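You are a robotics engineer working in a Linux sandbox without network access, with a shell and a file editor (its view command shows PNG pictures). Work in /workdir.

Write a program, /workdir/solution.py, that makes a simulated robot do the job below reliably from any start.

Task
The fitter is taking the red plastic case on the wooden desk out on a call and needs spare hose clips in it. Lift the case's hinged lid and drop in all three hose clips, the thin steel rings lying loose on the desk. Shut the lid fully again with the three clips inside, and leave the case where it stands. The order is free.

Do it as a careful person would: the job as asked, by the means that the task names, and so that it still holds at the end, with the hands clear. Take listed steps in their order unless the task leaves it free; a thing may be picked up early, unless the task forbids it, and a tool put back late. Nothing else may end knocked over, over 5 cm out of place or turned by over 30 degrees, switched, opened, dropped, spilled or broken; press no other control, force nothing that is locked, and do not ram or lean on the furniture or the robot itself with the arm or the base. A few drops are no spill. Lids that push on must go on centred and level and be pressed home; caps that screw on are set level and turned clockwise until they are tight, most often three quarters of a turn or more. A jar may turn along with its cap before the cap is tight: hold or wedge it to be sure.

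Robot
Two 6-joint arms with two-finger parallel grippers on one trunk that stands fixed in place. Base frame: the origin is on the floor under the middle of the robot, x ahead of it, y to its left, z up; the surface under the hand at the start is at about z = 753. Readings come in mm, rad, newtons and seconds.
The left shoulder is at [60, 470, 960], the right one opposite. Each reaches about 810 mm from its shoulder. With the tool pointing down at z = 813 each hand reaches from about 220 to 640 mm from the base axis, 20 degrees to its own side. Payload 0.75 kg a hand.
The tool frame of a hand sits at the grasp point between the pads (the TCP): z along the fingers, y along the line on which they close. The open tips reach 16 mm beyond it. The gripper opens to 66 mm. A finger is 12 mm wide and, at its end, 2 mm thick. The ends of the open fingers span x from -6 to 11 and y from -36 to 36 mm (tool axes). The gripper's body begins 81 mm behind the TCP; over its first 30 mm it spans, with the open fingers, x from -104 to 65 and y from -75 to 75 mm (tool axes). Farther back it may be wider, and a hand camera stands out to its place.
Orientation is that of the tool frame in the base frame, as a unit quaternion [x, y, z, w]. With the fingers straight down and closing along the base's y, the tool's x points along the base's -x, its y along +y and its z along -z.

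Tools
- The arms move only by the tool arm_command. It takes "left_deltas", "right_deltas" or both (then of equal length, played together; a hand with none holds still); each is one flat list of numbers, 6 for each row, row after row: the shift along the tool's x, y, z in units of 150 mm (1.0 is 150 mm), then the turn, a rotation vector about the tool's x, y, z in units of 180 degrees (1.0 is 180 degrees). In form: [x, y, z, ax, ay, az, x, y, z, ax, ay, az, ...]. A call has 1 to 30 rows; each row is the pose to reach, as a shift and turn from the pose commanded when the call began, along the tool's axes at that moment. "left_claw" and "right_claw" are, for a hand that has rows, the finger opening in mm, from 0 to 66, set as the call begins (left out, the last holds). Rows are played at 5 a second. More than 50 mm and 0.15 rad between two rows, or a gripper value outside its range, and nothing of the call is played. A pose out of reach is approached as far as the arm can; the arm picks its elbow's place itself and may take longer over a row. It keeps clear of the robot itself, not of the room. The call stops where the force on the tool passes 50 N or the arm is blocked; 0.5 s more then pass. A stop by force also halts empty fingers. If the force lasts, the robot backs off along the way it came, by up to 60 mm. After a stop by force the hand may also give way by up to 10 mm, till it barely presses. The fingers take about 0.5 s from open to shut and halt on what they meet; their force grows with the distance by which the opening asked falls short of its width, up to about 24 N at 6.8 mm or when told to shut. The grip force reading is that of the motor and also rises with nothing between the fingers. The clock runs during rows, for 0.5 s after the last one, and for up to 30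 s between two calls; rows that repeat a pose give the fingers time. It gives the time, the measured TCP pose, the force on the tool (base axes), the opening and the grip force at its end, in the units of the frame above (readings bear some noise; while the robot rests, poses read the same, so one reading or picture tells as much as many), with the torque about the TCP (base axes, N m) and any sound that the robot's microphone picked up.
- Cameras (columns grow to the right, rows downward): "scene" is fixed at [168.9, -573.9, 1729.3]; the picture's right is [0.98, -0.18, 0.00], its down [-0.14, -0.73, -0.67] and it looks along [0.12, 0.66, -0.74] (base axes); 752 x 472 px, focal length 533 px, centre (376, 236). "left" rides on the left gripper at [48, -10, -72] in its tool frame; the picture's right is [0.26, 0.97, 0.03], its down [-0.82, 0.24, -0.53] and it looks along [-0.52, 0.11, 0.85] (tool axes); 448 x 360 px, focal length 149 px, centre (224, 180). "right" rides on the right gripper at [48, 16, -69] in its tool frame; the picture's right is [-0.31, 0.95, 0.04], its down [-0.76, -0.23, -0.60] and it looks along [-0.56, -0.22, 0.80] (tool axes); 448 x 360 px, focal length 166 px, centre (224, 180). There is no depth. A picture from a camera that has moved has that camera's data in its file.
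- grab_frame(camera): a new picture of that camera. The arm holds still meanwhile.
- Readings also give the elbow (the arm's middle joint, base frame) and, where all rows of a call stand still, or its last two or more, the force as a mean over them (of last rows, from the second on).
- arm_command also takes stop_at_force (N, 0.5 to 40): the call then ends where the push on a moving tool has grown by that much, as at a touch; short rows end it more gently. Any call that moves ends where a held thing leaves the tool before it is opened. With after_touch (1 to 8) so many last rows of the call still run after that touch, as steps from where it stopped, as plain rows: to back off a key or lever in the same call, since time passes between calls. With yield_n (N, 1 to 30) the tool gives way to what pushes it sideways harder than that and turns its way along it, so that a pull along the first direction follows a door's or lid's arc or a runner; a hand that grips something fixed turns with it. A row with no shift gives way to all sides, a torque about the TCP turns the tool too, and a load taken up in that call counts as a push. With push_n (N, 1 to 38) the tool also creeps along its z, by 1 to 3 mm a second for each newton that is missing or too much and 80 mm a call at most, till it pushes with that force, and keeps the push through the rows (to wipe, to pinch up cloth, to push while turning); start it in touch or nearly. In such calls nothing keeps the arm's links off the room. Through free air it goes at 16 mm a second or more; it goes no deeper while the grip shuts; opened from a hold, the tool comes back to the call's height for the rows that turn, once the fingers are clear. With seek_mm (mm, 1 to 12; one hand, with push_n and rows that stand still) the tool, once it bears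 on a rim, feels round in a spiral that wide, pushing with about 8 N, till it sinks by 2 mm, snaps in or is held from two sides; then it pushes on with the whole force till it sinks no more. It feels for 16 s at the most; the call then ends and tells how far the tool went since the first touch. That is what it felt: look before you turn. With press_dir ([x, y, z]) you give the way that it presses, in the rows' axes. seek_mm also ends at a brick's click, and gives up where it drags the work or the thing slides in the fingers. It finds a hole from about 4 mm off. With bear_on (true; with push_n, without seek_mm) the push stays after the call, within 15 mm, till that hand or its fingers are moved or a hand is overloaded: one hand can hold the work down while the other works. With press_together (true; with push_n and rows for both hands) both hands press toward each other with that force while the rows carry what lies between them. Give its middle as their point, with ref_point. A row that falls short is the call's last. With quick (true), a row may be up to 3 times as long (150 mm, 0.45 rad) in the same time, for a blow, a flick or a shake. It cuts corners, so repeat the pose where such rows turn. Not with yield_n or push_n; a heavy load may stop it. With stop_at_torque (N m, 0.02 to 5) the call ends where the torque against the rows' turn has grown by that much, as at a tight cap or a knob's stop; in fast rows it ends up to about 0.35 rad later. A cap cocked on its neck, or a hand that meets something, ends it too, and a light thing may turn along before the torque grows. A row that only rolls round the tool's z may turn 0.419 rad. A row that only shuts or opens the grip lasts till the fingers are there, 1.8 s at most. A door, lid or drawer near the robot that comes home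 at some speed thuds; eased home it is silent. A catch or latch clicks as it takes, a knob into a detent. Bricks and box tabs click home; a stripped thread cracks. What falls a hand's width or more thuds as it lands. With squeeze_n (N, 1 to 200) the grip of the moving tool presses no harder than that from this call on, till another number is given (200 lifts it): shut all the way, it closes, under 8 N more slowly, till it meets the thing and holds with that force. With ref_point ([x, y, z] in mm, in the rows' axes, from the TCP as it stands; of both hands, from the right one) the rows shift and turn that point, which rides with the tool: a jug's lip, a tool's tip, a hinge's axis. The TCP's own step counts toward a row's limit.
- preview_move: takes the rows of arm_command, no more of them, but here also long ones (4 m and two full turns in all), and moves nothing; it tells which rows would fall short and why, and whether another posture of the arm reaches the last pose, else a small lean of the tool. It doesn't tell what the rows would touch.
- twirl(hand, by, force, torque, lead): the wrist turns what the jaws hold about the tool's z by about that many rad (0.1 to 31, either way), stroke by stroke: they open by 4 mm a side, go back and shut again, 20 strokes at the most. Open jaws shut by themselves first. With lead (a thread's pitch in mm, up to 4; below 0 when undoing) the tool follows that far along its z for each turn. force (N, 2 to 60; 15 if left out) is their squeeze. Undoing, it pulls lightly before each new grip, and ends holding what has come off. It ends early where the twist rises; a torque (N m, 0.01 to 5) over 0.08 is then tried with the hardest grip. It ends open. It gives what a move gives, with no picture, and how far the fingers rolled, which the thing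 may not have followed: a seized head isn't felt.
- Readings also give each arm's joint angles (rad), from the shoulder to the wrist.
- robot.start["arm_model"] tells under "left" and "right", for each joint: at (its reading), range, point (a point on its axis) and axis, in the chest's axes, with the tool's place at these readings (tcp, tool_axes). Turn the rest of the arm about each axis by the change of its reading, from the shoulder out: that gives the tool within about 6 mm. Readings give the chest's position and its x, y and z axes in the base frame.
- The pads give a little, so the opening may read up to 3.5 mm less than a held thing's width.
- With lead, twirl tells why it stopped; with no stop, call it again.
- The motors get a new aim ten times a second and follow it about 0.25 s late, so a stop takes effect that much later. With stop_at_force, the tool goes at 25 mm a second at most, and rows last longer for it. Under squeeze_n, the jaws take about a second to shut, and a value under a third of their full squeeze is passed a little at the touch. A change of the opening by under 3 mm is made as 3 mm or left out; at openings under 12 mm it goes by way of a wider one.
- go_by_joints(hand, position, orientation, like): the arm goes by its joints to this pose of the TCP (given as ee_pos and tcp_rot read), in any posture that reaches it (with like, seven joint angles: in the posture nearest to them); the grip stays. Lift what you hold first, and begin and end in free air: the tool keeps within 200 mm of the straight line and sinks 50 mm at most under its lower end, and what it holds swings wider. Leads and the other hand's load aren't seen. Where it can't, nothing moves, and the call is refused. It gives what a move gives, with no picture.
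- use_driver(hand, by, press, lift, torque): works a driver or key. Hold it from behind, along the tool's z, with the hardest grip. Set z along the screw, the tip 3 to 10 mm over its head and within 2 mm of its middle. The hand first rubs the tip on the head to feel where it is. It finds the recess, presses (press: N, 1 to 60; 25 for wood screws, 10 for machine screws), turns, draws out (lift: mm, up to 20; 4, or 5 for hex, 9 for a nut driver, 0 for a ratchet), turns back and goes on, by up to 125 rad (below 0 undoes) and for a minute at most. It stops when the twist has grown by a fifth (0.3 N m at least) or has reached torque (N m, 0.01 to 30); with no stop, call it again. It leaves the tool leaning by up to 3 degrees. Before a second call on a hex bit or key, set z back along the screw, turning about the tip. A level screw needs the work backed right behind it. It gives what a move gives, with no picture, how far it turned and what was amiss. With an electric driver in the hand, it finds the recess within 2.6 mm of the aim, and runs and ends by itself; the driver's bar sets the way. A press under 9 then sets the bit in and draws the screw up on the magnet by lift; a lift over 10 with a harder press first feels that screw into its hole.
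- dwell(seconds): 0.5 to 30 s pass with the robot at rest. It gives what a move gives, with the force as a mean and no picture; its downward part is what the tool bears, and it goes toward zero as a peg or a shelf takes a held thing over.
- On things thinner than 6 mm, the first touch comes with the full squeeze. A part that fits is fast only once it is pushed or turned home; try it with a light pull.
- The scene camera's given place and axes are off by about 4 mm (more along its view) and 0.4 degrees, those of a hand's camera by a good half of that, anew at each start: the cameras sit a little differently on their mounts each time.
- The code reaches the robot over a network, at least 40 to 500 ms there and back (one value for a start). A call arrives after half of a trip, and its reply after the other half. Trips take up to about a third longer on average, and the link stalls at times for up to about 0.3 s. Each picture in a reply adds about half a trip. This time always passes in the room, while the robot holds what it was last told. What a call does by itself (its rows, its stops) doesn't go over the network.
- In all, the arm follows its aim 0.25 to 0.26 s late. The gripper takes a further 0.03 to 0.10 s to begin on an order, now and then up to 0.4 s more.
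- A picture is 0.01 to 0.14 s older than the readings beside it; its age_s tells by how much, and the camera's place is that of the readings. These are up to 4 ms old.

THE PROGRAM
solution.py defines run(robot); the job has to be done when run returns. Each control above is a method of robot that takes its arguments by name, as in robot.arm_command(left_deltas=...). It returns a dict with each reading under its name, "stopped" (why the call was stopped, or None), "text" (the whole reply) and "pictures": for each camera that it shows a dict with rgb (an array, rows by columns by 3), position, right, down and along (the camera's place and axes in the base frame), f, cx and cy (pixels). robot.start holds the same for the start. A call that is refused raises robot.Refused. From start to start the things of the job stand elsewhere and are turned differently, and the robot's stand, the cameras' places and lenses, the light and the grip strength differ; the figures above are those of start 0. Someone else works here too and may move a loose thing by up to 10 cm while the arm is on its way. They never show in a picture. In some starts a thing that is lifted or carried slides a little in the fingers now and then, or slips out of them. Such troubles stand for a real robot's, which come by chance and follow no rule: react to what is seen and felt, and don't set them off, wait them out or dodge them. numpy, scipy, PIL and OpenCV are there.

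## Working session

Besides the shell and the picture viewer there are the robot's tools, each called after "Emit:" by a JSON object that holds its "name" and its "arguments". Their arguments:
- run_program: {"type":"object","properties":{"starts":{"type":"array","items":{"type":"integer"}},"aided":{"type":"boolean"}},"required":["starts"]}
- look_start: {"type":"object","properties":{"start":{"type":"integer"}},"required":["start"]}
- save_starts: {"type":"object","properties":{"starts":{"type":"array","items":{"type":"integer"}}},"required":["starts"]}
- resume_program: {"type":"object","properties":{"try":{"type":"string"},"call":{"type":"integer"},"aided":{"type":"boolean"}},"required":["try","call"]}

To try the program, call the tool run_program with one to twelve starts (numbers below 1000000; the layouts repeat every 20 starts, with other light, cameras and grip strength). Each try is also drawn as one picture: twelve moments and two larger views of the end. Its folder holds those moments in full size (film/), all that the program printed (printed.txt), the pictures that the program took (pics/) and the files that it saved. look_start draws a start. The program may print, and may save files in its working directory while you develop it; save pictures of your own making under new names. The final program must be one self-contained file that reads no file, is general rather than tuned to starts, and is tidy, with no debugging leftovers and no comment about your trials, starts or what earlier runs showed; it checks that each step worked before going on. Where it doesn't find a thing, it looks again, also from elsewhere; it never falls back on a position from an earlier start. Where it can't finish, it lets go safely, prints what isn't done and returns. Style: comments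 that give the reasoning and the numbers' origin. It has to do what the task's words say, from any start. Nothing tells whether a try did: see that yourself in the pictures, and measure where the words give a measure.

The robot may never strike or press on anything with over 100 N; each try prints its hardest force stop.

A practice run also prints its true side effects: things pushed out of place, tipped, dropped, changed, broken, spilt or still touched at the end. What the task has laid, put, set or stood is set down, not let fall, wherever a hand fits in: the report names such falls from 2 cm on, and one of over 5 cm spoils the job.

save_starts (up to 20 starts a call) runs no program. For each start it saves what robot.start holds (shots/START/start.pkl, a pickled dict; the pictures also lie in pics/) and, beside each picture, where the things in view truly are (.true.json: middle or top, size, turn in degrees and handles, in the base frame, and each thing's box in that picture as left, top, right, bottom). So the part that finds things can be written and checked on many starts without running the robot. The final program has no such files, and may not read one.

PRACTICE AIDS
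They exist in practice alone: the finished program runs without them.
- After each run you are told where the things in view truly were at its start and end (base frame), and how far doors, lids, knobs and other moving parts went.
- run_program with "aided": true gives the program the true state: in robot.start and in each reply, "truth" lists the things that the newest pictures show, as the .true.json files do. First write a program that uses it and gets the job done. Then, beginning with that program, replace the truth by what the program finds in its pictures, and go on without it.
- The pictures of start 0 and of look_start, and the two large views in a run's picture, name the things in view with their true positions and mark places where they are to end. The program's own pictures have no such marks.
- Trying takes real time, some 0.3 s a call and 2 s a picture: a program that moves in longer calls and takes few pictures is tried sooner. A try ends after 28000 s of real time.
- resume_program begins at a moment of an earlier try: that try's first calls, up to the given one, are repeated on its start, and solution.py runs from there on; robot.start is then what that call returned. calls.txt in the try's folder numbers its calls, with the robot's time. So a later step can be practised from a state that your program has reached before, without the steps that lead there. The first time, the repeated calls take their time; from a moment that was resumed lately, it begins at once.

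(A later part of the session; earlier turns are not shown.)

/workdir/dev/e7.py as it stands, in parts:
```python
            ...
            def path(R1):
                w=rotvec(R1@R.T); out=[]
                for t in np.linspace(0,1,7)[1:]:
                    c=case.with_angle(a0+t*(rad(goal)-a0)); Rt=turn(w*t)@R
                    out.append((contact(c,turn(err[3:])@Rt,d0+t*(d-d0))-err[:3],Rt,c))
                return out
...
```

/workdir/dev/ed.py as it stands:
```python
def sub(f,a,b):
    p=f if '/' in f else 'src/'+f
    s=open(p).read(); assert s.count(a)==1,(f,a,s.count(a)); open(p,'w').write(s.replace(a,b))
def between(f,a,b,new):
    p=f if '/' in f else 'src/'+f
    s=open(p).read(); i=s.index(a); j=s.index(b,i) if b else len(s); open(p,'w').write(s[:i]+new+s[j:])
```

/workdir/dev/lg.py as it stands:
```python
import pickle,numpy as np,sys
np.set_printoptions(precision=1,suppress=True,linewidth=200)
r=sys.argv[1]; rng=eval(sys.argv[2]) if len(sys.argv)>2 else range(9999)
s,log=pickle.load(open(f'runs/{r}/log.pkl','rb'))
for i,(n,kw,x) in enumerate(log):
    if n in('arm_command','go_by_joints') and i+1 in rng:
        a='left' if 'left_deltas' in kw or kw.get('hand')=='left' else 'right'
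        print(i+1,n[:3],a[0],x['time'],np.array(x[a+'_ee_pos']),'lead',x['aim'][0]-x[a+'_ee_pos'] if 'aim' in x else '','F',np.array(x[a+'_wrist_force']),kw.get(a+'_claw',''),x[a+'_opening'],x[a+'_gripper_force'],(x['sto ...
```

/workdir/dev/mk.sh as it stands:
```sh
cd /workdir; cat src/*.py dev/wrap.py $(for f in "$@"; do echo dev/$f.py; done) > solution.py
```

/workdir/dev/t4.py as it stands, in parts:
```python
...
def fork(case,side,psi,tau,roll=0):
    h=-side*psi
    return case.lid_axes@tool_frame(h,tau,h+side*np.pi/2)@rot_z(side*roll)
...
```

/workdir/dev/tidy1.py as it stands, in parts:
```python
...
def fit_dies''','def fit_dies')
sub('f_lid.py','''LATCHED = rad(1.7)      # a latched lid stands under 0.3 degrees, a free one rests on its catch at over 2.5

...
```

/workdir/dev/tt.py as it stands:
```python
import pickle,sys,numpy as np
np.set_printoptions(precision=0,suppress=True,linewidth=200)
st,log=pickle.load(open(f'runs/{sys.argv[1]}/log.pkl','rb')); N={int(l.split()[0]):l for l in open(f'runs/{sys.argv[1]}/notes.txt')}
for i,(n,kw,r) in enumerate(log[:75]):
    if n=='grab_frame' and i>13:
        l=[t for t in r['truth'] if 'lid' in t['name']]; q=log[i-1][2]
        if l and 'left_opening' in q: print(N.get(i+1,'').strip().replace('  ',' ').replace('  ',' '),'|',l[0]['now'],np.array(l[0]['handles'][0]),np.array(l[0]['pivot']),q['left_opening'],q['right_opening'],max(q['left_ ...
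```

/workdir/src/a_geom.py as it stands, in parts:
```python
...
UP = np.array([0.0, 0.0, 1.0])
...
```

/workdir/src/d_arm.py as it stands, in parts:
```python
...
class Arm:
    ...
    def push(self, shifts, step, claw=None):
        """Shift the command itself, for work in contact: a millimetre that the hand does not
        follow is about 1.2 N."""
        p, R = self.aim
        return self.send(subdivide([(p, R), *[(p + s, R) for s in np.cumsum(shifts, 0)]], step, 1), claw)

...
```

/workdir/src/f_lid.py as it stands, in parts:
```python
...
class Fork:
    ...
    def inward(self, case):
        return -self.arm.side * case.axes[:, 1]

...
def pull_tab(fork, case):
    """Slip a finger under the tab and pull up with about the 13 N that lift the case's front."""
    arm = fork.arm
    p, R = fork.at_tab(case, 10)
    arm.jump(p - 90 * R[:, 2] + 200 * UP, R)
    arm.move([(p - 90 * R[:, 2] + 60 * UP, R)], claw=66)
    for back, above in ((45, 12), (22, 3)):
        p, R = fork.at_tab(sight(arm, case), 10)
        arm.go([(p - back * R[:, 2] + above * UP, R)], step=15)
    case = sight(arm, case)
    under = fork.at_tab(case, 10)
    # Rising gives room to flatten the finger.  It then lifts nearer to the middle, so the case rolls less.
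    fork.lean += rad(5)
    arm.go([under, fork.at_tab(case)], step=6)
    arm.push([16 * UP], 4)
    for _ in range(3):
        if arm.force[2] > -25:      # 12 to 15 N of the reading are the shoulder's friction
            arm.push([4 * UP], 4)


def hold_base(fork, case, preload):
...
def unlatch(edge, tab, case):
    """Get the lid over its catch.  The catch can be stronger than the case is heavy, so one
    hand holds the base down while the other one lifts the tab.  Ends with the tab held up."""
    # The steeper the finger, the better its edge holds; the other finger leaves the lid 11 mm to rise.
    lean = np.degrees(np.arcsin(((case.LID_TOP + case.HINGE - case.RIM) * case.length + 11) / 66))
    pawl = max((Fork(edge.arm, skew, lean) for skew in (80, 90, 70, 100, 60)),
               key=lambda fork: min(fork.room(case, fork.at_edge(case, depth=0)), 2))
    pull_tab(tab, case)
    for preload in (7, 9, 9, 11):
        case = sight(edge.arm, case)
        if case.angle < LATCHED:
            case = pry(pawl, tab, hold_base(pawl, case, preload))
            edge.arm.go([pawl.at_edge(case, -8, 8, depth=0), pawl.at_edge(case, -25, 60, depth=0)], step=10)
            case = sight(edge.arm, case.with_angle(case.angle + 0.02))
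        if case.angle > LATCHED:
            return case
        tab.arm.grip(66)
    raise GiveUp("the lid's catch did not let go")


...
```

```bash
cd /workdir; python dev/tt.py 039_start8867 | head -12; python dev/tt.py 039_start217 | head -12; python dev/lg.py 039_start8867 'range(14,39)' | cut -c1-130
```

```text
15 r 0.92 a0.0 err [ 4. -19.6 3.8] [ 1.5 1.5 -3. ] F [ 6. -0. 7.] [ -5. -10. 9.] | -0.0 [300.  41. 820.] [676.  51. 811.] 66.0 66.0 0.1
21 l 0.95 a0.0 err [-11.8 -15.4 -2. ] [-0.1 0.9 -1.2] F [ 5. -0. 6.] [ 6. 10. -21.] | 0.0 [300.  41. 820.] [676.  51. 811.] 66.0 66.0 0.0
23 l 0.98 a0.0 err [-10.2 -15.7 -0.4] [ 0.2 0.8 -0.9] F [ -1. 3. -11.] [ 7. 10. -22.] | 0.0 [300.  41. 820.] [676.  51. 811.] 66.0 66.0 0.0
25 l 0.96 a0.0 err [-10.6 -16.2 -0.2] [ 0.2 1. -0.9] F [-10. 8. 6.] [ 5. 11. -20.] | 0.0 [300.  41. 820.] [676.  51. 811.] 66.0 66.0 0.1
27 l 0.96 a0.0 err [-12. -10. 0.4] [ 0.3 1. -1.5] F [-11. 11. 16.] [ 7. 7. -19.] | 0.0 [303.  33. 820.] [679.  47. 811.] 64.7 66.0 0.0
29 l 0.95 a0.0 err [-13.3 -8.7 -5.9] [ 0.6 -0.1 -1.6] F [-8. 7. 7.] [ -1. -6. -12.] | 0.1 [304.  31. 828.] [680.  47. 811.] 66.0 42.6 5.2
31 l 0.94 a0.0 err [-11.9 -8. -6.9] [ 0.4 -0.3 -1.5] F [ 11. -7. -10.] [ -2. -6. -12.] | 0.1 [303.  32. 828.] [679.  47. 811.] 66.0 42.2 4.8
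33 l 0.93 a0.0 err [-9.5 -7.2 -0.6] [ 0.3 0.8 -1.6] F [ 12. -7. -10.] [ -1. -5. -12.] | 0.0 [302.  32. 820.] [678.  47. 811.] 66.0 66.0 0.1
35 l 0.98 a0.0 err [-10.5 -7.9 -0.3] [ 0.2 0.8 -1.5] F [-10. 7. 4.] [ -1. -4. -12.] | 0.0 [302.  32. 820.] [678.  47. 811.] 66.0 66.0 0.1
37 l 0.97 a0.0 err [-11. -8.4 -0.1] [ 0.2 0.8 -1.5] F [-9. 9. 6.] [ -1. -4. -12.] | 0.0 [302.  32. 820.] [678.  47. 811.] 66.0 66.0 0.0
39 l 0.96 a0.0 err [-13.1 -1.8 0.2] [ 0.2 0.9 -1.9] F [-12. 15. 18.] [ -1. -7. -10.] | 0.0 [305.  24. 820.] [681.  41. 811.] 64.7 66.0 0.0
41 l 0.92 a2.8 err [-13.2 0.6 3.2] [ 0.4 1.4 -2.2] F [-12. 12. 14.] [ -4. -11. -7.] | 2.3 [307.  22. 834.] [682.  40. 811.] 66.0 40.9 1.8
15 r 0.93 a0.0 err [-5.2 2.2 -1.1] [ 0.2 -3.1 1.2] F [-13. 1. 7.] [ -8. -12. 8.] | -0.0 [366.  68. 818.] [706.  55. 811.] 66.0 66.0 0.1
21 l 0.96 a0.0 err [3.4 9.8 1.7] [-2.6 2.4 3.5] F [-12. 1. 7.] [ 8. 12. -16.] | -0.0 [366.  68. 818.] [706.  55. 811.] 66.0 66.0 0.1
23 l 0.99 a0.0 err [-0.5 4. 1.7] [-2.2 3.2 4. ] F [-1. 2. -9.] [ 8. 12. -14.] | -0.0 [366.  68. 818.] [706.  55. 811.] 66.0 66.0 0.1
25 l 0.97 a0.0 err [-0.1 4. 1.7] [-2.2 3.3 4. ] F [-12. 7. 5.] [ 8. 11. -15.] | -0.0 [366.  68. 818.] [706.  55. 811.] 66.0 66.0 0.2
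27 l 0.97 a0.0 err [-1.8 8.8 1.6] [-2.2 3.3 3.6] F [-13. 13. 16.] [ 7. 9. -15.] | 0.0 [368.  63. 819.] [709.  52. 811.] 65.5 66.0 0.1
29 l 0.97 a0.0 err [-2.4 11.3 -3.1] [-2. 2.4 3.1] F [-6. 4. 5.] [ 3. 0. -11.] | 0.1 [370.  59. 824.] [710.  52. 811.] 66.0 41.8 4.7
31 l 0.98 a0.0 err [-2. 13. -6.6] [-3.5 2.5 2.9] F [15. -6. -8.] [ 2. -2. -11.] | 0.1 [370.  59. 824.] [710.  52. 811.] 66.0 41.7 4.1
33 l 0.98 a0.0 err [-0.8 12.9 -0.8] [-3.1 3.2 2.9] F [ 14. -6. -10.] [-1. -2. -9.] | -0.0 [369.  60. 818.] [709.  52. 811.] 66.0 65.7 0.1
35 l 0.99 a0.0 err [-1.9 11.4 1.6] [-2.2 3.2 3. ] F [-13. 8. 4.] [ -1. -3. -10.] | -0.0 [369.  60. 818.] [709.  52. 811.] 66.0 65.7 0.0
37 l 0.98 a0.0 err [-1.5 11.3 1.5] [-2.2 3.3 3.1] F [-12. 7. 5.] [-1. -3. -9.] | -0.0 [369.  60. 818.] [709.  52. 811.] 66.0 65.7 0.1
39 l 0.99 a0.0 err [-1.2 17.3 1.5] [-2.2 3.3 2.3] F [-17. 13. 16.] [-0. -3. -9.] | -0.0 [370.  53. 818.] [711.  50. 811.] 65.3 65.7 0.1
41 l 0.97 a0.0 err [-4.4 16.1 -9.2] [-1.8 1.7 2.4] F [-14. 12. 15.] [-2. -6. -7.] | 2.4 [372.  51. 833.] [712.  50. 811.] 66.0 39.7 0.1
14 arm r 18.4 [280.    5.1 837.4] lead [0.8 3.1 4.9] F [ -5.  -10.    8.9]  66.0 0.1 
16 arm r 21.5 [286.6  20.9 842.3] lead [-0.2 -0.1  2.9] F [2.9 6.2 4.7]  66.0 0.1 
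17 arm r 23.2 [283.9  17.5 839.3] lead [ 2.5  3.3 21.9] F [  3.8   8.4 -15.5]  66.0 0.0 
18 arm r 24.3 [284.   18.  842.4] lead [ 2.4  2.8 22.8] F [  4.8   9.5 -16.6]  66.0 0.1 
19 arm r 25.3 [283.4  16.5 842.2] lead [ 3.   4.3 27. ] F [  5.9  10.2 -18.4]  66.0 0.0 
20 arm r 26.4 [283.5  16.6 842.3] lead [ 2.9  4.2 30.9] F [  5.8  10.2 -20.8]  66.0 0.0 
22 arm l 29.7 [365.6 182.  870.9] lead [ 6.1 -3.8 17.4] F [ -0.9   2.8 -10.6]  66.0 0.0 
24 arm l 31.3 [365.  163.9 857.4] lead [ 4.  -3.1  4.6] F [-9.8  8.3  6.1]  66.0 0.1 
26 arm l 37.1 [368.9 151.9 845.9] lead [ 0.4 -3.2 -2.9] F [-11.3  11.1  15.7]  64.7 0.0 
28 arm r 39.4 [286.1  12.9 839.3] lead [ 0.2 10.9 33.9] F [ -1.4  -6.5 -11.5] 40.0 42.6 5.2 
30 arm l 42.5 [366.4 209.3 875.9] lead [ 1.3 -0.3 12.6] F [11.3 -6.7 -9.8]  66.0 0.0 
32 arm r 44.8 [283.3  15.7 842.8] lead [ 3.   8.1 30.4] F [ -0.7  -4.6 -11.9] 66.0 66.0 0.1 
34 arm l 46.9 [364.1 173.  873. ] lead [ 4.1 -3.1  4.3] F [-9.7  6.8  3.9]  66.0 0.1 
36 arm l 48.6 [365.3 154.7 859.2] lead [ 4.3 -2.6  4. ] F [-9.3  9.3  6.4]  66.0 0.0 
38 arm l 54.5 [370.3 143.6 845.8] lead [-0.4 -4.1 -3.4] F [-11.5  14.9  17.8]  64.7 0.0 
```

```bash
cd /workdir; python - <<'E'
import sys; sys.path.insert(0,'dev')
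from ed import *
sub('f_lid.py','''            arm.push([4 * UP], 4)
''','''            arm.push([4 * UP], 4)
    arm.push([4 * fork.inward(case)], 2)    # takes up the joints' play, to brace the case against the pawl
''')
sub('f_lid.py','(7, 9, 9, 11)','(9, 9, 11, 11)')
E
sh dev/mk.sh full ut
```

```text
(no output)
```

Emit:
{"name": "run_program", "arguments": {"starts": [8867,217,206], "aided": true}}

```text
start 8867: the program ran to its end; ended at 75 s after 49 calls; force stops 0; side effects: none; picture: runs/040_start8867/film.png
truly, at the start (base frame, mm): tool case lid middle [494.0, 46.0, 831.0], turned to -0.0 degrees (shut 0.0, open 60.0); hose clip middle [417.0, -229.0, 756.0], turned 68.0 degrees; hose clip middle [496.0, 212.0, 756.0], turned 104.0 degrees; hose clip middle [495.0, -169.0, 756.0], turned -32.0 degrees
truly, at the end (base frame, mm): tool case lid middle [499.0, 35.0, 840.0], turned to 2.6 degrees (shut 0.0, open 60.0); hose clip middle [417.0, -229.0, 756.0], turned 68.0 degrees; hose clip middle [496.0, 212.0, 756.0], turned 104.0 degrees; hose clip middle [495.0, -169.0, 756.0], turned -32.0 degrees; small mug middle [676.0, 437.0, 793.0], turned 1.0 degrees; stapled report middle [818.0, 625.0, 805.0], turned -63.0 degrees
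truly, parts that move: tool case lid turns from 0 (shut) to 60 (open) degrees: -0 at the start, -0 to 2.6 on the way, 2.6 at the end; far pedestal top drawer slides from 0 (shut) to 400 (open) mm: 20 at the start, 20 to 20 on the way, 20 at the end
[(40, 8.2), (28, 3.4)] drift [  5.1 -10.9   0.9]

start 217: the program ran to its end; ended at 92 s after 49 calls; force stops 0; side effects: none; picture: runs/040_start217/film.png
truly, at the start (base frame, mm): tool case lid middle [541.0, 61.0, 829.0], turned to -0.0 degrees (shut 0.0, open 60.0); hose clip middle [518.0, -267.0, 761.0], turned 124.0 degrees; hose clip middle [412.0, 309.0, 761.0], turned 50.0 degrees; hose clip middle [386.0, -192.0, 761.0], turned -20.0 degrees
truly, at the end (base frame, mm): tool case lid middle [546.0, 54.0, 836.0], turned to 2.6 degrees (shut 0.0, open 60.0); hose clip middle [518.0, -267.0, 761.0], turned 124.0 degrees; hose clip middle [412.0, 309.0, 761.0], turned 50.0 degrees; hose clip middle [386.0, -192.0, 761.0], turned -20.0 degrees
truly, parts that move: tool case lid turns from 0 (shut) to 60 (open) degrees: -0 at the start, -0 to 2.6 on the way, 2.6 at the end; far pedestal top drawer slides from 0 (shut) to 400 (open) mm: 20 at the start, 20 to 20 on the way, 20 at the end
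[(40, 7.9), (28, 3.2)] drift [ 3.7 -6.9  1.3]

start 206: the program ran to its end; ended at 78 s after 46 calls; force stops 0; side effects: none; picture: runs/040_start206/film.png
truly, at the start (base frame, mm): tool case lid middle [466.0, 40.0, 829.0], turned to -0.0 degrees (shut 0.0, open 60.0); hose clip middle [383.0, -311.0, 755.0], turned 157.0 degrees; hose clip middle [320.0, 237.0, 755.0], turned 25.0 degrees; hose clip middle [517.0, -170.0, 755.0], turned 106.0 degrees
truly, at the end (base frame, mm): tool case lid middle [469.0, 36.0, 837.0], turned to 2.5 degrees (shut 0.0, open 60.0); hose clip middle [383.0, -311.0, 755.0], turned 157.0 degrees; hose clip middle [320.0, 237.0, 755.0], turned 25.0 degrees; hose clip middle [517.0, -170.0, 755.0], turned 106.0 degrees
truly, parts that move: tool case lid turns from 0 (shut) to 60 (open) degrees: -0 at the start, -0 to 2.5 on the way, 2.5 at the end; far pedestal top drawer slides from 0 (shut) to 400 (open) mm: 20 at the start, 20 to 20 on the way, 20 at the end
[(40, 2.7)] drift [ 2.1 -4.   0.6]
```

```bash
cd /workdir && ls src && cat src/f_lid.py && wc -l src/*
```

```text
a_geom.py
b_case.py
c_ring.py
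d_arm.py
e_room.py
f_lid.py
g_clip.py
h_job.py
# ---------------------------------------------------------------- the lid

class Fork:
    """An open hand that lies on its side and comes at the lid from the arm's own side, one finger
    under it and one over it.  It never clamps the lid, so the hand's errors do not drag the case."""

    def __init__(self, arm, skew, lean, flatten=0.0):
        """`skew`: degrees from the lid's length; `lean`: from its normal, plus `flatten` times its angle."""
        self.arm, self.skew, self.lean, self.flatten = arm, rad(skew), rad(lean), flatten
        self.edge = [-0.86, arm.side * Case.HALF_WIDTH, 0]      # about 5 cm from the front corner

    def pose(self, case, spot, below, depth):
        """The lower pad `below` a spot of the lid, with its end `depth` mm past it.
        That pad is half the full opening, 33 mm, from the TCP."""
        side, lean = self.arm.side, self.lean + self.flatten * case.angle
        R = case.lid_axes @ tool_frame(-side * self.skew, lean, side * (np.pi / 2 - self.skew))
        return case.lid(spot) - below * case.lid_axes[:, 2] - R @ [0, side * 33, TIP[2] - depth], R

    def at_tab(self, case, below=0.0):
        """As far under the tab as the hand's body allows, which is nearly to its middle."""
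        spot = [case.TAB_FRONT + 0.012, self.arm.side * (case.TAB_HALF - 0.02), case.TAB_UNDER]
        return self.pose(case, spot, below, 16)

    def at_edge(self, case, below=0.0, out=0.0, depth=25.0):
        p, R = self.pose(case, self.edge, below, depth)
        return p - out * self.inward(case), R

    def inward(self, case):
        return -self.arm.side * case.axes[:, 1]

    def off_seam(self, case):
        """How far the lower finger's end now is inward of the lid's lower edge, and above it."""
        p, R = self.arm.true_pose
        corners = p + box_corners((-7, 9), (self.arm.side * 33,), (TIP[2] + 1,)) @ R.T - case.lid(self.edge)
        return (corners @ self.inward(case)).max(), corners[:, 2].mean()

    def room(self, case, pose):
        """Room in mm round the hand and its upper finger; 12 covers the error left after a look."""
        p, R = pose
        return min(clearance(self.arm, p, R, case), 12, base_distance(p + finger_points(66) @ R.T, case) + 6,
                   lid_distance(p + finger_points(66, [-self.arm.side]) @ R.T, case) + 4)


def plan_tab(arm, case):
    """The fork that has most room at the tab.  A flatter one pushes the case aside less, and the
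    forearm's roll, which is near its limit here, needs a reserve for corrections."""
    def merit(fork):
        raised, pose = case.with_angle(rad(7)), fork.at_tab(case, 10)
        room = min(fork.room(case, pose), fork.room(raised, fork.at_tab(raised)))
        return room + 6 * fork.lean - 25 * max(abs(arm.joints(*pose)[3]) - 2.78, 0)

    fork = max((Fork(arm, skew, lean) for skew in range(50, 81, 5) for lean in range(60, 86, 5)), key=merit)
    if merit(fork) < -10:       # a smaller overlap with the platform is within the scene camera's error
        raise GiveUp("the lid's tab is out of reach")
    return fork


def plan_swing(arms, case, tops):
    """A fork on the lid's side edge that can follow it up to one of the angles `tops`, and that angle.
    At a lean of 75 degrees the lower finger's back is about level, so it fits over the base's rim.
    Flattening it as the lid rises keeps the wrist nearer to the shoulder."""
    plans = []
    for arm, skew, flatten, top in itertools.product(arms, (60, 70, 80, 100, 110), (0, 0.25, 0.45), tops):
        fork, shut = Fork(arm, skew, 75, flatten), case.with_angle(0)
        stations = [case.with_angle(a) for a in np.linspace(rad(5), top, 8)]
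        room = min(fork.room(shut, fork.at_edge(shut, depth=0)) + 6,
                   *[fork.room(c, fork.at_edge(c)) for c in stations])
        if room > 2 and all(arm.can_take(*fork.at_edge(c, out=90), slack=0.5) for c in stations):
            strain = max(arm.stretch(*fork.at_edge(stations[-1])) - 545, 0) / 8 + 10 * flatten
            cost = strain + abs(skew - 78) / 7 + np.linalg.norm(case.hinge - arm.shoulder) / 100
            plans.append((np.degrees(top) + room / 2 - cost, fork, top))
    if not plans:
        raise GiveUp("the lid's edge is out of reach")
    return max(plans, key=lambda plan: plan[0])[1:]


def pull_tab(fork, case):
    """Slip a finger under the tab and pull up with about the 13 N that lift the case's front."""
    arm = fork.arm
    p, R = fork.at_tab(case, 10)
    arm.jump(p - 90 * R[:, 2] + 200 * UP, R)
    arm.move([(p - 90 * R[:, 2] + 60 * UP, R)], claw=66)
    for back, above in ((45, 12), (22, 3)):
        p, R = fork.at_tab(sight(arm, case), 10)
        arm.go([(p - back * R[:, 2] + above * UP, R)], step=15)
    case = sight(arm, case)
    under = fork.at_tab(case, 10)
    # Rising gives room to flatten the finger.  It then lifts nearer to the middle, so the case rolls less.
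    fork.lean += rad(5)
    arm.go([under, fork.at_tab(case)], step=6)
    arm.push([16 * UP], 4)
    for _ in range(3):
        if arm.force[2] > -25:      # 12 to 15 N of the reading are the shoulder's friction
            arm.push([4 * UP], 4)
    arm.push([4 * fork.inward(case)], 2)    # takes up the joints' play, to brace the case against the pawl


def hold_base(fork, case, preload):
    """Slide a fingertip down the lid's side till its edge catches on the base's rim in the 2 mm seam.
    `preload` is how far (mm) it is commanded into the wall."""
    for out, above in ((25, 26), (7, 12)):
        fork.arm.go([fork.at_edge(case, -above, out, depth=0)], step=12)
        case = sight(fork.arm, case)
        if case.angle > LATCHED:
            return case
    depth, height = fork.off_seam(case)
    # The stroke runs from 5 mm over the seam to 9 mm under it.
    fork.arm.push([(preload - depth) * fork.inward(case) + min(5 - height, 0) * UP, -14 * UP], 1.2)
    return sight(fork.arm, case)


def pry(pawl, tab, case):
    """Lift the tab in steps while the other hand holds the base down.  Closing the hand raises its
    lower finger without the shoulder's friction bringing the reading near the force limit."""
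    # The first step's load bends the arm back by about 3 mm, which would draw the case off the pawl.
    for opening, bend in ((40, 3), (28, 1), (18, 1)):
        if case.angle > LATCHED or pawl.off_seam(case)[1] < -6:     # free, or the pawl is off the rim
            break
        if opening < 40 and pawl.arm.force[2] < 29:                 # a catch takes up to 28 N
            pawl.arm.push([-6 * UP - pawl.inward(case)], 2)
        tab.arm.push([bend * tab.inward(case)], bend / 4.5, claw=opening)
        case = sight(pawl.arm, case)
    return case


def unlatch(edge, tab, case):
    """Get the lid over its catch.  The catch can be stronger than the case is heavy, so one
    hand holds the base down while the other one lifts the tab.  Ends with the tab held up."""
    # The steeper the finger, the better its edge holds; the other finger leaves the lid 11 mm to rise.
    lean = np.degrees(np.arcsin(((case.LID_TOP + case.HINGE - case.RIM) * case.length + 11) / 66))
    pawl = max((Fork(edge.arm, skew, lean) for skew in (80, 90, 70, 100, 60)),
               key=lambda fork: min(fork.room(case, fork.at_edge(case, depth=0)), 2))
    pull_tab(tab, case)
    for preload in (9, 9, 11, 11):
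        case = sight(edge.arm, case)
        if case.angle < LATCHED:
            case = pry(pawl, tab, hold_base(pawl, case, preload))
            edge.arm.go([pawl.at_edge(case, -8, 8, depth=0), pawl.at_edge(case, -25, 60, depth=0)], step=10)
            case = sight(edge.arm, case.with_angle(case.angle + 0.02))
        if case.angle > LATCHED:
            return case
        tab.arm.grip(66)
    raise GiveUp("the lid's catch did not let go")


def leave_tab(fork, case):
    """Draw the finger out sideways by twice its depth, since the case may have slid towards it."""
    p, R = fork.at_tab(case.with_angle(rad(1)), 6)
    fork.arm.grip(66)
    fork.arm.go([(p, R), (p - 50 * fork.inward(case), R)], step=8)
    retreat(fork.arm, case)


def beside_lid(fork, case, doubt):
    """Bring the fork next to the lid's edge and look."""
    p, R = fork.at_edge(case, -50 * (case.angle < 0.3), out=100)
    fork.arm.jump(p + max(1000 - p[2], 0) * UP, R)
    fork.arm.move([(p, R)], claw=66)
    return sight(fork.arm, case, doubt)


def enter_edge(fork, case):
    """Put the fork round the lid's edge, its lower finger midway between rim and lid if these are close."""
    def below():
        return min(0.44 * case.length * case.angle - 4, 9)      # half the gap less half the finger

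    for out in (60, 36):
        fork.arm.go([fork.at_edge(case, below() - 0.3 * (out - 30), out)], step=12)
        case = sight(fork.arm, case)
    fork.arm.go([fork.at_edge(case, below(), 26), fork.at_edge(case, below())], step=6)
    return case


def swing_up(fork, case, angle):
    """Take the lid along its arc.  From 25 degrees on the pad also creeps away from the hinge, by about
    14 mm in all, so that its friction cancels the backward push that would otherwise slide the case."""
    path = []
    for station in (case.with_angle(a) for a in np.linspace(case.angle, angle, 16)[1:]):
        p, R = fork.at_edge(station)
        path.append((p - 26 * max(station.angle - rad(25), 0) * station.lid_axes[:, 0], R))
    fork.arm.go(path, step=14)
    p = path[-1][0] - 10 * station.lid_axes[:, 2]
    fork.arm.go([(p, R), (p - 90 * fork.inward(case), R)], step=12)
    return sight(fork.arm, station)


def open_lid(arms, case):
    """At 55 degrees the lid leaves the front of the case free, and its edge is still within reach."""
    if case.angle > rad(45):
        return case
    edge, top = plan_swing(arms, case, rad([55, 51, 47]))
    case = beside_lid(edge, case, 0.04)
    helper = None
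    if case.angle < rad(4):     # the gap at the edge is too narrow for a finger
        helper = plan_tab(next(arm for arm in arms if arm is not edge.arm), case)
        case = unlatch(edge, helper, case)
    case = enter_edge(edge, case)
    if helper:
        leave_tab(helper, case)
    case = swing_up(edge, case, top)
    retreat(edge.arm, case)
    if case.angle < top - rad(8):
        raise GiveUp("the lid did not stay open")
    return case


def lower_lid(arms, case):
    """Take the lid down its arc and ease it onto its catch."""
    edge = plan_swing(arms, case, [case.angle - rad(2)])[0]
    case = enter_edge(edge, beside_lid(edge, case, 0.03))
    arc = [case.with_angle(a) for a in np.linspace(case.angle, rad(13), 16)[1:]]
    edge.arm.go([edge.at_edge(station, 9) for station in arc], step=14)
    case = sight(edge.arm, arc[-1]).with_angle(rad(3.5))    # the finger still fits into the gap there
    edge.arm.go([edge.at_edge(case), edge.at_edge(case, out=45)], step=6)
    retreat(edge.arm, case)
    return case


def press_lid(arms, case):
    """Press the lid's front down with the shut fingertips till the catch clicks."""
    def pose(arm, R, angle, above=0.0):
        return case.with_angle(angle).lid([-0.88, arm.side * 0.1, case.LID_TOP]) - R @ TIP + above * UP, R

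    def room(plan):
        # The command goes up to 50 mm into the lid, and has to be within reach there, too.
        p, R = pose(*plan, 0, -50)
        if not plan[0].can_take(p + 15 * heading(plan[0].bearing(p)), R):
            return -np.inf
        return path_room(plan[0], [pose(*plan, 0, 130), pose(*plan, 0)], case.with_angle(0))

    plans = []
    for arm, lean, twist in itertools.product(arms, range(0, 41, 4), (0, -45, 45)):
        outward = arm.bearing(case.lid([-0.88, 0, 0]))
        plans.append((lean + 0.02 * abs(twist), (arm, tool_frame(outward, rad(lean), outward + rad(twist)))))
    arm, R = best_plan(plans, room, 15, "the lid's front is out of reach")
    arm.jump(*pose(arm, R, 0, 160))
    arm.go([pose(arm, R, 0, 130)])
    sight(arm, case, 0.04)
    arm.go([pose(arm, R, rad(2.5), 10), pose(arm, R, rad(2.5))], claw=0, step=10)
    spot = arm.p
    for step in (16, 8, 8, 8, 6, 6, 6):
        # The soft arm slides outward by about a sixth of each step, which would drag the case along.
        back = (spot - arm.p) * [1, 1, 0] - step / 6 * heading(arm.bearing(spot))
        # The catch takes up to 28 N; some 7 N of the reading are friction.
        if "click" in arm.push([back - step * UP], 3) or arm.force[2] >= 40:
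            break
    arm.go([pose(arm, R, 0, 60)], step=15)
    retreat(arm, case)


def shut_lid(arms, case):
    """Lower and latch the lid, then check from beside it that the seam is closed."""
    if case.angle > rad(12):
        case = lower_lid(arms, case)
    press_lid(arms, case)
    edge = plan_swing(arms, case, [rad(10)])[0]
    case = beside_lid(edge, case.with_angle(0), 0.02)
    retreat(edge.arm, case)
    if case.angle > LATCHED:
        raise GiveUp("the lid has not latched")
    return case


  126 src/a_geom.py
  211 src/b_case.py
   79 src/c_ring.py
  209 src/d_arm.py
  182 src/e_room.py
  263 src/f_lid.py
  273 src/g_clip.py
   59 src/h_job.py
 1402 total
```

```bash
cd /workdir && python - <<'E'
p='src/f_lid.py'
s=open(p).read()
old='''    """Slide a fingertip down the lid's side till its edge catches on the base's rim in the 2 mm seam.
    `preload` is how far (mm) it is commanded into the wall."""'''
new='''    """Slide a fingertip down the lid's side till its edge catches on the base's rim in the 2 mm seam,
    like a pawl.  `preload` is how far (mm) it is commanded into the wall."""'''
assert old in s
open(p,'w').write(s.replace(old,new))
E
cat src/*.py > solution.py && awk 'length>110' solution.py && python -c "import solution" && cat src/h_job.py src/g_clip.py
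```

```text
# ---------------------------------------------------------------- the job

def locate_case(arms):
    """Find the case with the scene camera or, failing that, with a hand's camera from above."""
    case = find_case(scene_view(arms[0].robot))
    for arm in arms:
        if case is None:
            inward = -arm.side * np.pi / 2
            arm.jump(np.array([430.0, 30 + 150.0 * arm.side, 1100.0]), tool_frame(inward, rad(22), inward))
            case = find_case(arm.look())
            arm.jump(*arm.rest)
    if case is None:
        raise GiveUp("the case is nowhere to be seen")
    return case


def persist(step, arms, case):
    """Try a step up to three times, each time from a fresh look.  Returns the case and whether it worked."""
    for _ in range(3):
        try:
            return step(arms, case), True
        except GiveUp as trouble:
            print(f"{trouble}; looking again")
            case = start_over(arms, case)
    return case, False


def do_job(arms, undone):
    """Open the lid, stow the clips and shut the lid, keeping the dict `undone` up to date."""
    case = locate_case(arms)
    undone["lid"] = "the lid is not shut"
    case, opened = persist(open_lid, arms, case)
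    if opened:
        case, inside = stow_clips(arms, case)
        undone["clips"] = f"only {inside} of the {CLIPS} clips are known to be in the case"
        if inside >= CLIPS:
            del undone["clips"]
    if persist(shut_lid, arms, case)[1]:
        del undone["lid"]


def run(robot):
    """Do the job and say what, if anything, is left undone."""
    readings = dict(robot.start)
    arms = [Arm(robot, readings, name) for name in ("right", "left")]
    eye = np.array(robot.start["pictures"]["scene"]["position"], float)
    undone = {"clips": "the clips are not all in the case"}
    try:
        for arm in arms:
            arm.rest = choose_rest(arm, eye)
            arm.look()      # sets the camera's place right
            arm.jump(*arm.rest)
        do_job(arms, undone)
    except GiveUp as trouble:   # only raised this far with the hands open and empty
        print(f"Stopping: {trouble}.")
    if undone:
        print(f"Not done: {'; '.join(undone.values())}.")
    else:
        print("The clips are in the case and its lid is shut.")
# ---------------------------------------------------------------- moving the clips

CLIPS = 3
NEAR, FAR = 230, 770            # the strip of desk (x) from the robot's platform to the end of its reach
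LOOK_HEIGHTS = (140, 70, 26)    # of the fingertips, on the way down to a clip
RELEASE = 20.0                  # opening that lets a ring's wall go
FLOOR = 5.0                     # thickness of the case's floor
LANE = -0.155                   # midway between the first two rows of dies, in case lengths


class Pinch:
    """A grip on a ring's wall, one finger inside and one outside.  Unlike a grip across the ring it
    leaves the same 15 mm of play for every size, and it works from any direction."""

    def __init__(self, arm, R, side):
        self.arm, self.R, self.side = arm, R, side
        self.outward = side * unit(R[:, 1] * [1, 1, 0])

    def opening(self, ring):
        return min(2 * ring.radius, 34)

    def pose(self, ring, height=0.0):
        """With the fingertips `height` over the desk.  Till just below the rim, the last stretch follows
        the camera's line of sight to the fingertips, so that a wrong range does not put them beside it."""
        sight_line = self.R @ (TIP - CAMERA)
        slope = sight_line[:2] / sight_line[2]
        slope *= min(1, 0.6 / (np.linalg.norm(slope) + 1e-9))
        near = min(height, LOOK_HEIGHTS[-1])
        over_rim = near - CLIP_HEIGHT
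        tip = ring.centre + ring.radius * self.outward + [*(slope * max(over_rim, -4)), over_rim]
        return tip - self.R @ TIP + (height - near) * self.R[:, 2] / self.R[2, 2], self.R

    def held(self, ring):
        """The lower rim of the gripped ring, in the tool frame."""
        return (ring.centre + ring.radius * COMPASS - CLIP_HEIGHT * UP - self.pose(ring)[0]) @ self.R

    def room(self, ring, others, case, reserve=12.0):
        """Room in mm round the hand on its way down, if that leaves a `reserve` of reach for corrections."""
        p, R = self.pose(ring)
        if not self.arm.can_take(p + reserve * unit(p - self.arm.shoulder), R):
            return -np.inf
        fingers = p + finger_points(self.opening(ring)) @ R.T
        spread = self.pose(ring, LOOK_HEIGHTS[-1])[0] + finger_points(66) @ R.T
        tip = p + R @ TIP + self.opening(ring) / 2 * self.outward
        top = self.pose(ring, LOOK_HEIGHTS[0])
        return min(path_room(self.arm, [(p, R), top], case),
                   *[air(self.arm, *pose, case) for pose in self.arm.way_to_rest(*top)[:4]],
                   base_distance(np.vstack([fingers, spread]), case) + 12,
                   *[max(np.linalg.norm((tip - other.centre)[:2]) - other.radius, 4) for other in others])


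def plan_pinch(arms, ring, others, case, misses):
    """The pinch with enough room that leans and turns the hand least; after a miss, another one."""
    plans = []
    for arm, twist, lean, side in itertools.product(arms, range(-135, 136, 15), range(-28, 43, 7), (-1, 1)):
        yaw = arm.bearing(ring.centre) + rad(twist)
        cost = 0.4 * abs(lean) + 0.06 * abs(twist - (0, 60, -60)[misses % 3])
        plans.append((cost, Pinch(arm, tool_frame(yaw, rad(lean), yaw), side)))
    return best_plan(plans, lambda pinch: pinch.room(ring, others, case), 3, "a clip is out of reach")


def plan_carry(pinch, ring, case, spot):
    """Poses that take a held ring from its place on the desk to just over a spot in the case."""
    arm, held = pinch.arm, pinch.held(ring)
    outward = arm.bearing(spot)
    start = pinch.pose(ring, case.RIM * case.length + 35)
    least = np.clip(clearance(arm, *start, case, 0.7), 0, 15)   # the hand has come down through the start
    plans = []
    for lean, twist, swing in itertools.product(range(0, 43, 6), range(-150, 151, 15), (-25, 0, 25)):
        R = tool_frame(outward + rad(swing), rad(lean), outward + rad(twist))
        change, rim = R @ pinch.R.T, held @ R.T
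        cost = np.degrees(0.3 * np.arccos(min(change[2, 2], 1)) + 0.04 * np.linalg.norm(rotvec(change)))
        down = spot - [*rim[:, :2].mean(0), rim[:, 2].min()]
        # 28 mm over the wall allow for the arm's sag and for a ring that slides in the fingers.
        over = down + (case.desk + case.RIM * case.length + 28 - spot[2]) * UP
        if arm.can_take(*arm.as_read(over + 8 * heading(outward), R)):
            # The ring's lowest point stops a little short of the spot, which allows for the hand's error.
            plans += [(cost + aside / 100 + (short - 8) / 2,
                       [start, (over + aside * arm.side * case.axes[:, 1], R), (over, R),
                        (down + short * UP, R)]) for aside in (0, 110, 200) for short in (8, 16)]

    def room(path):
        p, R = path[-1]
        fingers = p + finger_points(RELEASE) @ R.T
        # Less room will do at the end, since the hand looks into the case before it goes down.
        inside = min(wall_distance(fingers, case) + 15, clearance(arm, p, R, case) + 10)
        return inside if inside < least else min(inside, path_room(arm, path[:3], case, 0.7))

    return best_plan(plans, room, least, "the inside of the case is out of reach")


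def plan_drop(pinch, ring, case):
    """The lane between the first two rows of dies is free, and the open lid does not overhang it.
    A small ring goes to the end of the lane, which leaves the middle to the larger ones."""
    side = pinch.arm.side
    in_lane = case.base([LANE, side * (0.22 if ring.radius < 17.5 else 0.08), 0]) + FLOOR * UP
    try:
        return plan_carry(pinch, ring, case, in_lane)
    except GiveUp:      # the place nearest to the arm is on top of the die in the front corner
        return plan_carry(pinch, ring, case, Dies(case).middles[1 + side])


def same_ring(view, ring, reach, size_doubt=1.25):
    """A ring in a closer view, in which a finger may hide a part of it."""
    seen = [r for r in find_rings(view, ring.centre, (reach, reach), 0.42)
            if 1 / size_doubt < r.radius / ring.radius < size_doubt]
    if not seen:
        raise GiveUp("a clip is no longer where it was seen")
    return max(seen, key=lambda r: r.score - np.linalg.norm(r.centre - ring.centre) / 100)


def close_in(arms, ring, others, case, misses):
    """Come down on a ring in stages.  Returns the pinch, and the ring where the hand's own camera
    puts it, so that the error of the hand's position cancels out."""
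    for _ in range(2):
        pinch, expected = plan_pinch(arms, ring, others, case, misses), ring.centre
        arm, R = pinch.arm, pinch.R
        arm.jump(*pinch.pose(ring, LOOK_HEIGHTS[0] + 30))
        arm.go([pinch.pose(ring, LOOK_HEIGHTS[0])], step=20)
        first = arm.look()
        ring = same_ring(first, ring, 50, 2.0)
        if pinch.room(ring, others, case, 0) > (-10 if np.linalg.norm(ring.centre - expected) < 35 else 15):
            break
        arm.jump(*arm.rest)     # this pinch does not fit where the ring has turned out to be
    else:
        raise GiveUp("a clip does not stay where it was seen")
    for height in LOOK_HEIGHTS[1:]:
        arm.go([pinch.pose(ring, height)], step=20)
        views = first, arm.look()
        far, near = (same_ring(view.moved(arm.error), ring, 20) for view in views)
        arm.error = arm.error + [0, 0, 0, *near.camera_tilt(far)]
        if np.linalg.norm(arm.error) > rad(9):      # more than the hand's error can explain
            raise GiveUp("a clip has moved")
        far, near = (same_ring(view.moved(arm.error), near, 25) for view in views)
        pinch, ring = Pinch(arm, turn(arm.error[3:]) @ R, pinch.side), near.ranged(far)
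    return pinch, ring


def holds_clip(arm):
    """Empty jaws shut to 0 mm, on a clip's curved wall to about 3, on its screw to about 11."""
    return 0.8 < arm.opening < 16


def check_hold(arm):
    if not holds_clip(arm):
        raise GiveUp("there is no clip between the fingers")


def pick_up(pinch, ring):
    """Feel down to the desk in small steps, since the arm is as stiff as 4 N/mm near its shoulder."""
    arm = pinch.arm
    arm.grip(pinch.opening(ring))
    arm.go([pinch.pose(ring, height) for height in (22, 7)], step=4)
    touch = min(arm.force[2], 9) + 5        # friction alone reads 5 to 9 N on the way down
    for _ in range(12):
        if arm.force[2] < touch:
            arm.push([-2.5 * UP], 3)
    arm.move([(arm.p + UP, arm.R)])         # pads that bear on the desk would not slide shut
    arm.grip(0)
    check_hold(arm)


def put_in(arm, path, case):
    """Carry the clip low over the case's wall and let it go just above the floor."""
    *way, over, (p, R) = path
    way_back = [arm.within_reach(*arm.as_read(*pose)) for pose in [over, *way[::-1]]]
    way_back.append((arm.p + 3 * UP, arm.R))
    try:
        arm.go([*way, over], step=20)
        check_hold(arm)
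        arm.error, sure = fit_dies(arm.look(), case)
        if not sure:    # the case may have been moved; going by the scene camera takes a wider margin
            now = follow_case(scene_view(arm.robot), case)
            arm.error[:3], p = case.base([LANE, 0, 0]) - now.base([LANE, 0, 0]), p + 10 * UP
        arm.go([over, (p, R)], step=12)
    except GiveUp:
        if holds_clip(arm) and np.linalg.norm(arm.p - way_back[-1][0]) > 15:
            arm.move(way_back, step=20)     # set it down where it was rather than let it fall
        raise
    arm.grip(RELEASE)
    arm.go([over], step=15)


def peek(arm, spot, case):
    """A view of a spot from about 25 cm, with the spot in the clear part of the hand's picture.
    None if this arm cannot get there."""
    def room(pose):
        way = [pose, *arm.way_to_rest(*pose)]
        return min(clearance(arm, *pose, case), *[air(arm, *passed, case) for passed in way])

    outward, plans = arm.bearing(spot), []
    for lean, twist in itertools.product(range(-20, 51, 10), range(-90, 91, 30)):
        R = tool_frame(outward, rad(lean), outward + rad(twist))
        plans.append((0.3 * abs(lean) + 0.05 * abs(twist), (spot - R @ [10, 0, 185], R)))
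    try:
        pose = best_plan(plans, room, 15, "there is no place to look from")
    except GiveUp:
        return None
    arm.jump(*pose)
    view = arm.look()
    arm.jump(*arm.rest)
    return view


def lies_on_desk(ring, case):
    """Unlike a mug or a disc, a ring has the same hue inside as outside.
    Close to the case that hue must not be red, or the ring is in the case already."""
    tint = np.ptp(np.log((ring.colours[0] + 15) / (ring.colours[1] + 15)))
    margin = 5 if redness(ring.colours[0]) < 0.27 else 35
    return tint < 0.3 and base_distance(ring.centre[None], case) > margin and NEAR < ring.centre[0] < FAR


def search_desk(arms, scene, case, ignored):
    """The clips on the desk, by the scene camera or, if that shows none, by the hands' cameras."""
    def on_desk(view, middle, reach):
        return [ring for ring in find_rings(view, middle, reach, 0.52)
                if lies_on_desk(ring, case) and not ignored(ring)]

    middle = np.array([(NEAR + FAR) / 2, case.origin[1], case.desk + CLIP_HEIGHT])
    rings = on_desk(scene, middle, ((FAR - NEAR) / 2, 600))
    for aside, ahead, arm in itertools.product((230, 430), (-130, 70), arms):
        spot = middle + [ahead, arm.side * aside, 0]
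        if not rings and (view := peek(arm, spot, case)):
            rings = on_desk(view, spot, (220, 220))
    return rings


def count_inside(arms, case):
    """How many clips are seen between the dies in the case; the second hand looks only if it has to."""
    middle, places = case.origin + (FLOOR + CLIP_HEIGHT) * UP, []
    for arm in arms:
        if len(places) < CLIPS and (view := peek(arm, case.base([LANE, 0, 0]), case)):
            view = view.moved(fit_dies(view, case)[0])
            for ring in find_rings(view, middle, [case.length / 2] * 2, 0.45):
                # Middles of different things are at least two radii of the smallest ring apart.
                apart = np.linalg.norm(np.vstack([Dies(case).middles, *places]) - ring.centre, axis=1)
                if wall_distance(ring.centre[None], case) > 5 and apart.min() > 27:
                    places.append(ring.centre)
    return len(places)


def stow_clips(arms, case):
    """Move clips from the desk into the open case.  Returns the case and how many are inside."""
    delivered, missed = 0, []

    def misses(ring):
        return sum(np.linalg.norm(ring.centre - place) < 30 for place in missed)

    for _ in range(4 * CLIPS + 2):      # four goes at each clip, and two for false sightings
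        scene = scene_view(arms[0].robot)
        case = follow_case(scene, case)
        # A faint ring that came to nothing once is most likely none.
        rings = search_desk(arms, scene, case, lambda ring: misses(ring) >= (4 if ring.score > 0.65 else 1))
        rings.sort(key=misses)
        if not rings:
            break       # a clip that slipped out of the fingers may have fallen into the case
        try:
            pinch, ring = close_in(arms, rings[0], rings[1:], case, misses(rings[0]))
            path = plan_drop(pinch, ring, case)
            pick_up(pinch, ring)
            put_in(pinch.arm, path, case)
            delivered += 1
            retreat(pinch.arm, case)
            if delivered >= CLIPS and count_inside(arms, case) >= CLIPS:
                return case, CLIPS
        except GiveUp as trouble:
            print(f"{trouble}; looking again")
            missed.append(rings[0].centre)
            case = start_over(arms, case, RELEASE)
    # A clip that leans on another one is hard to see, so those let go inside the case count as well.
    return case, max(delivered, count_inside(arms, case))
```

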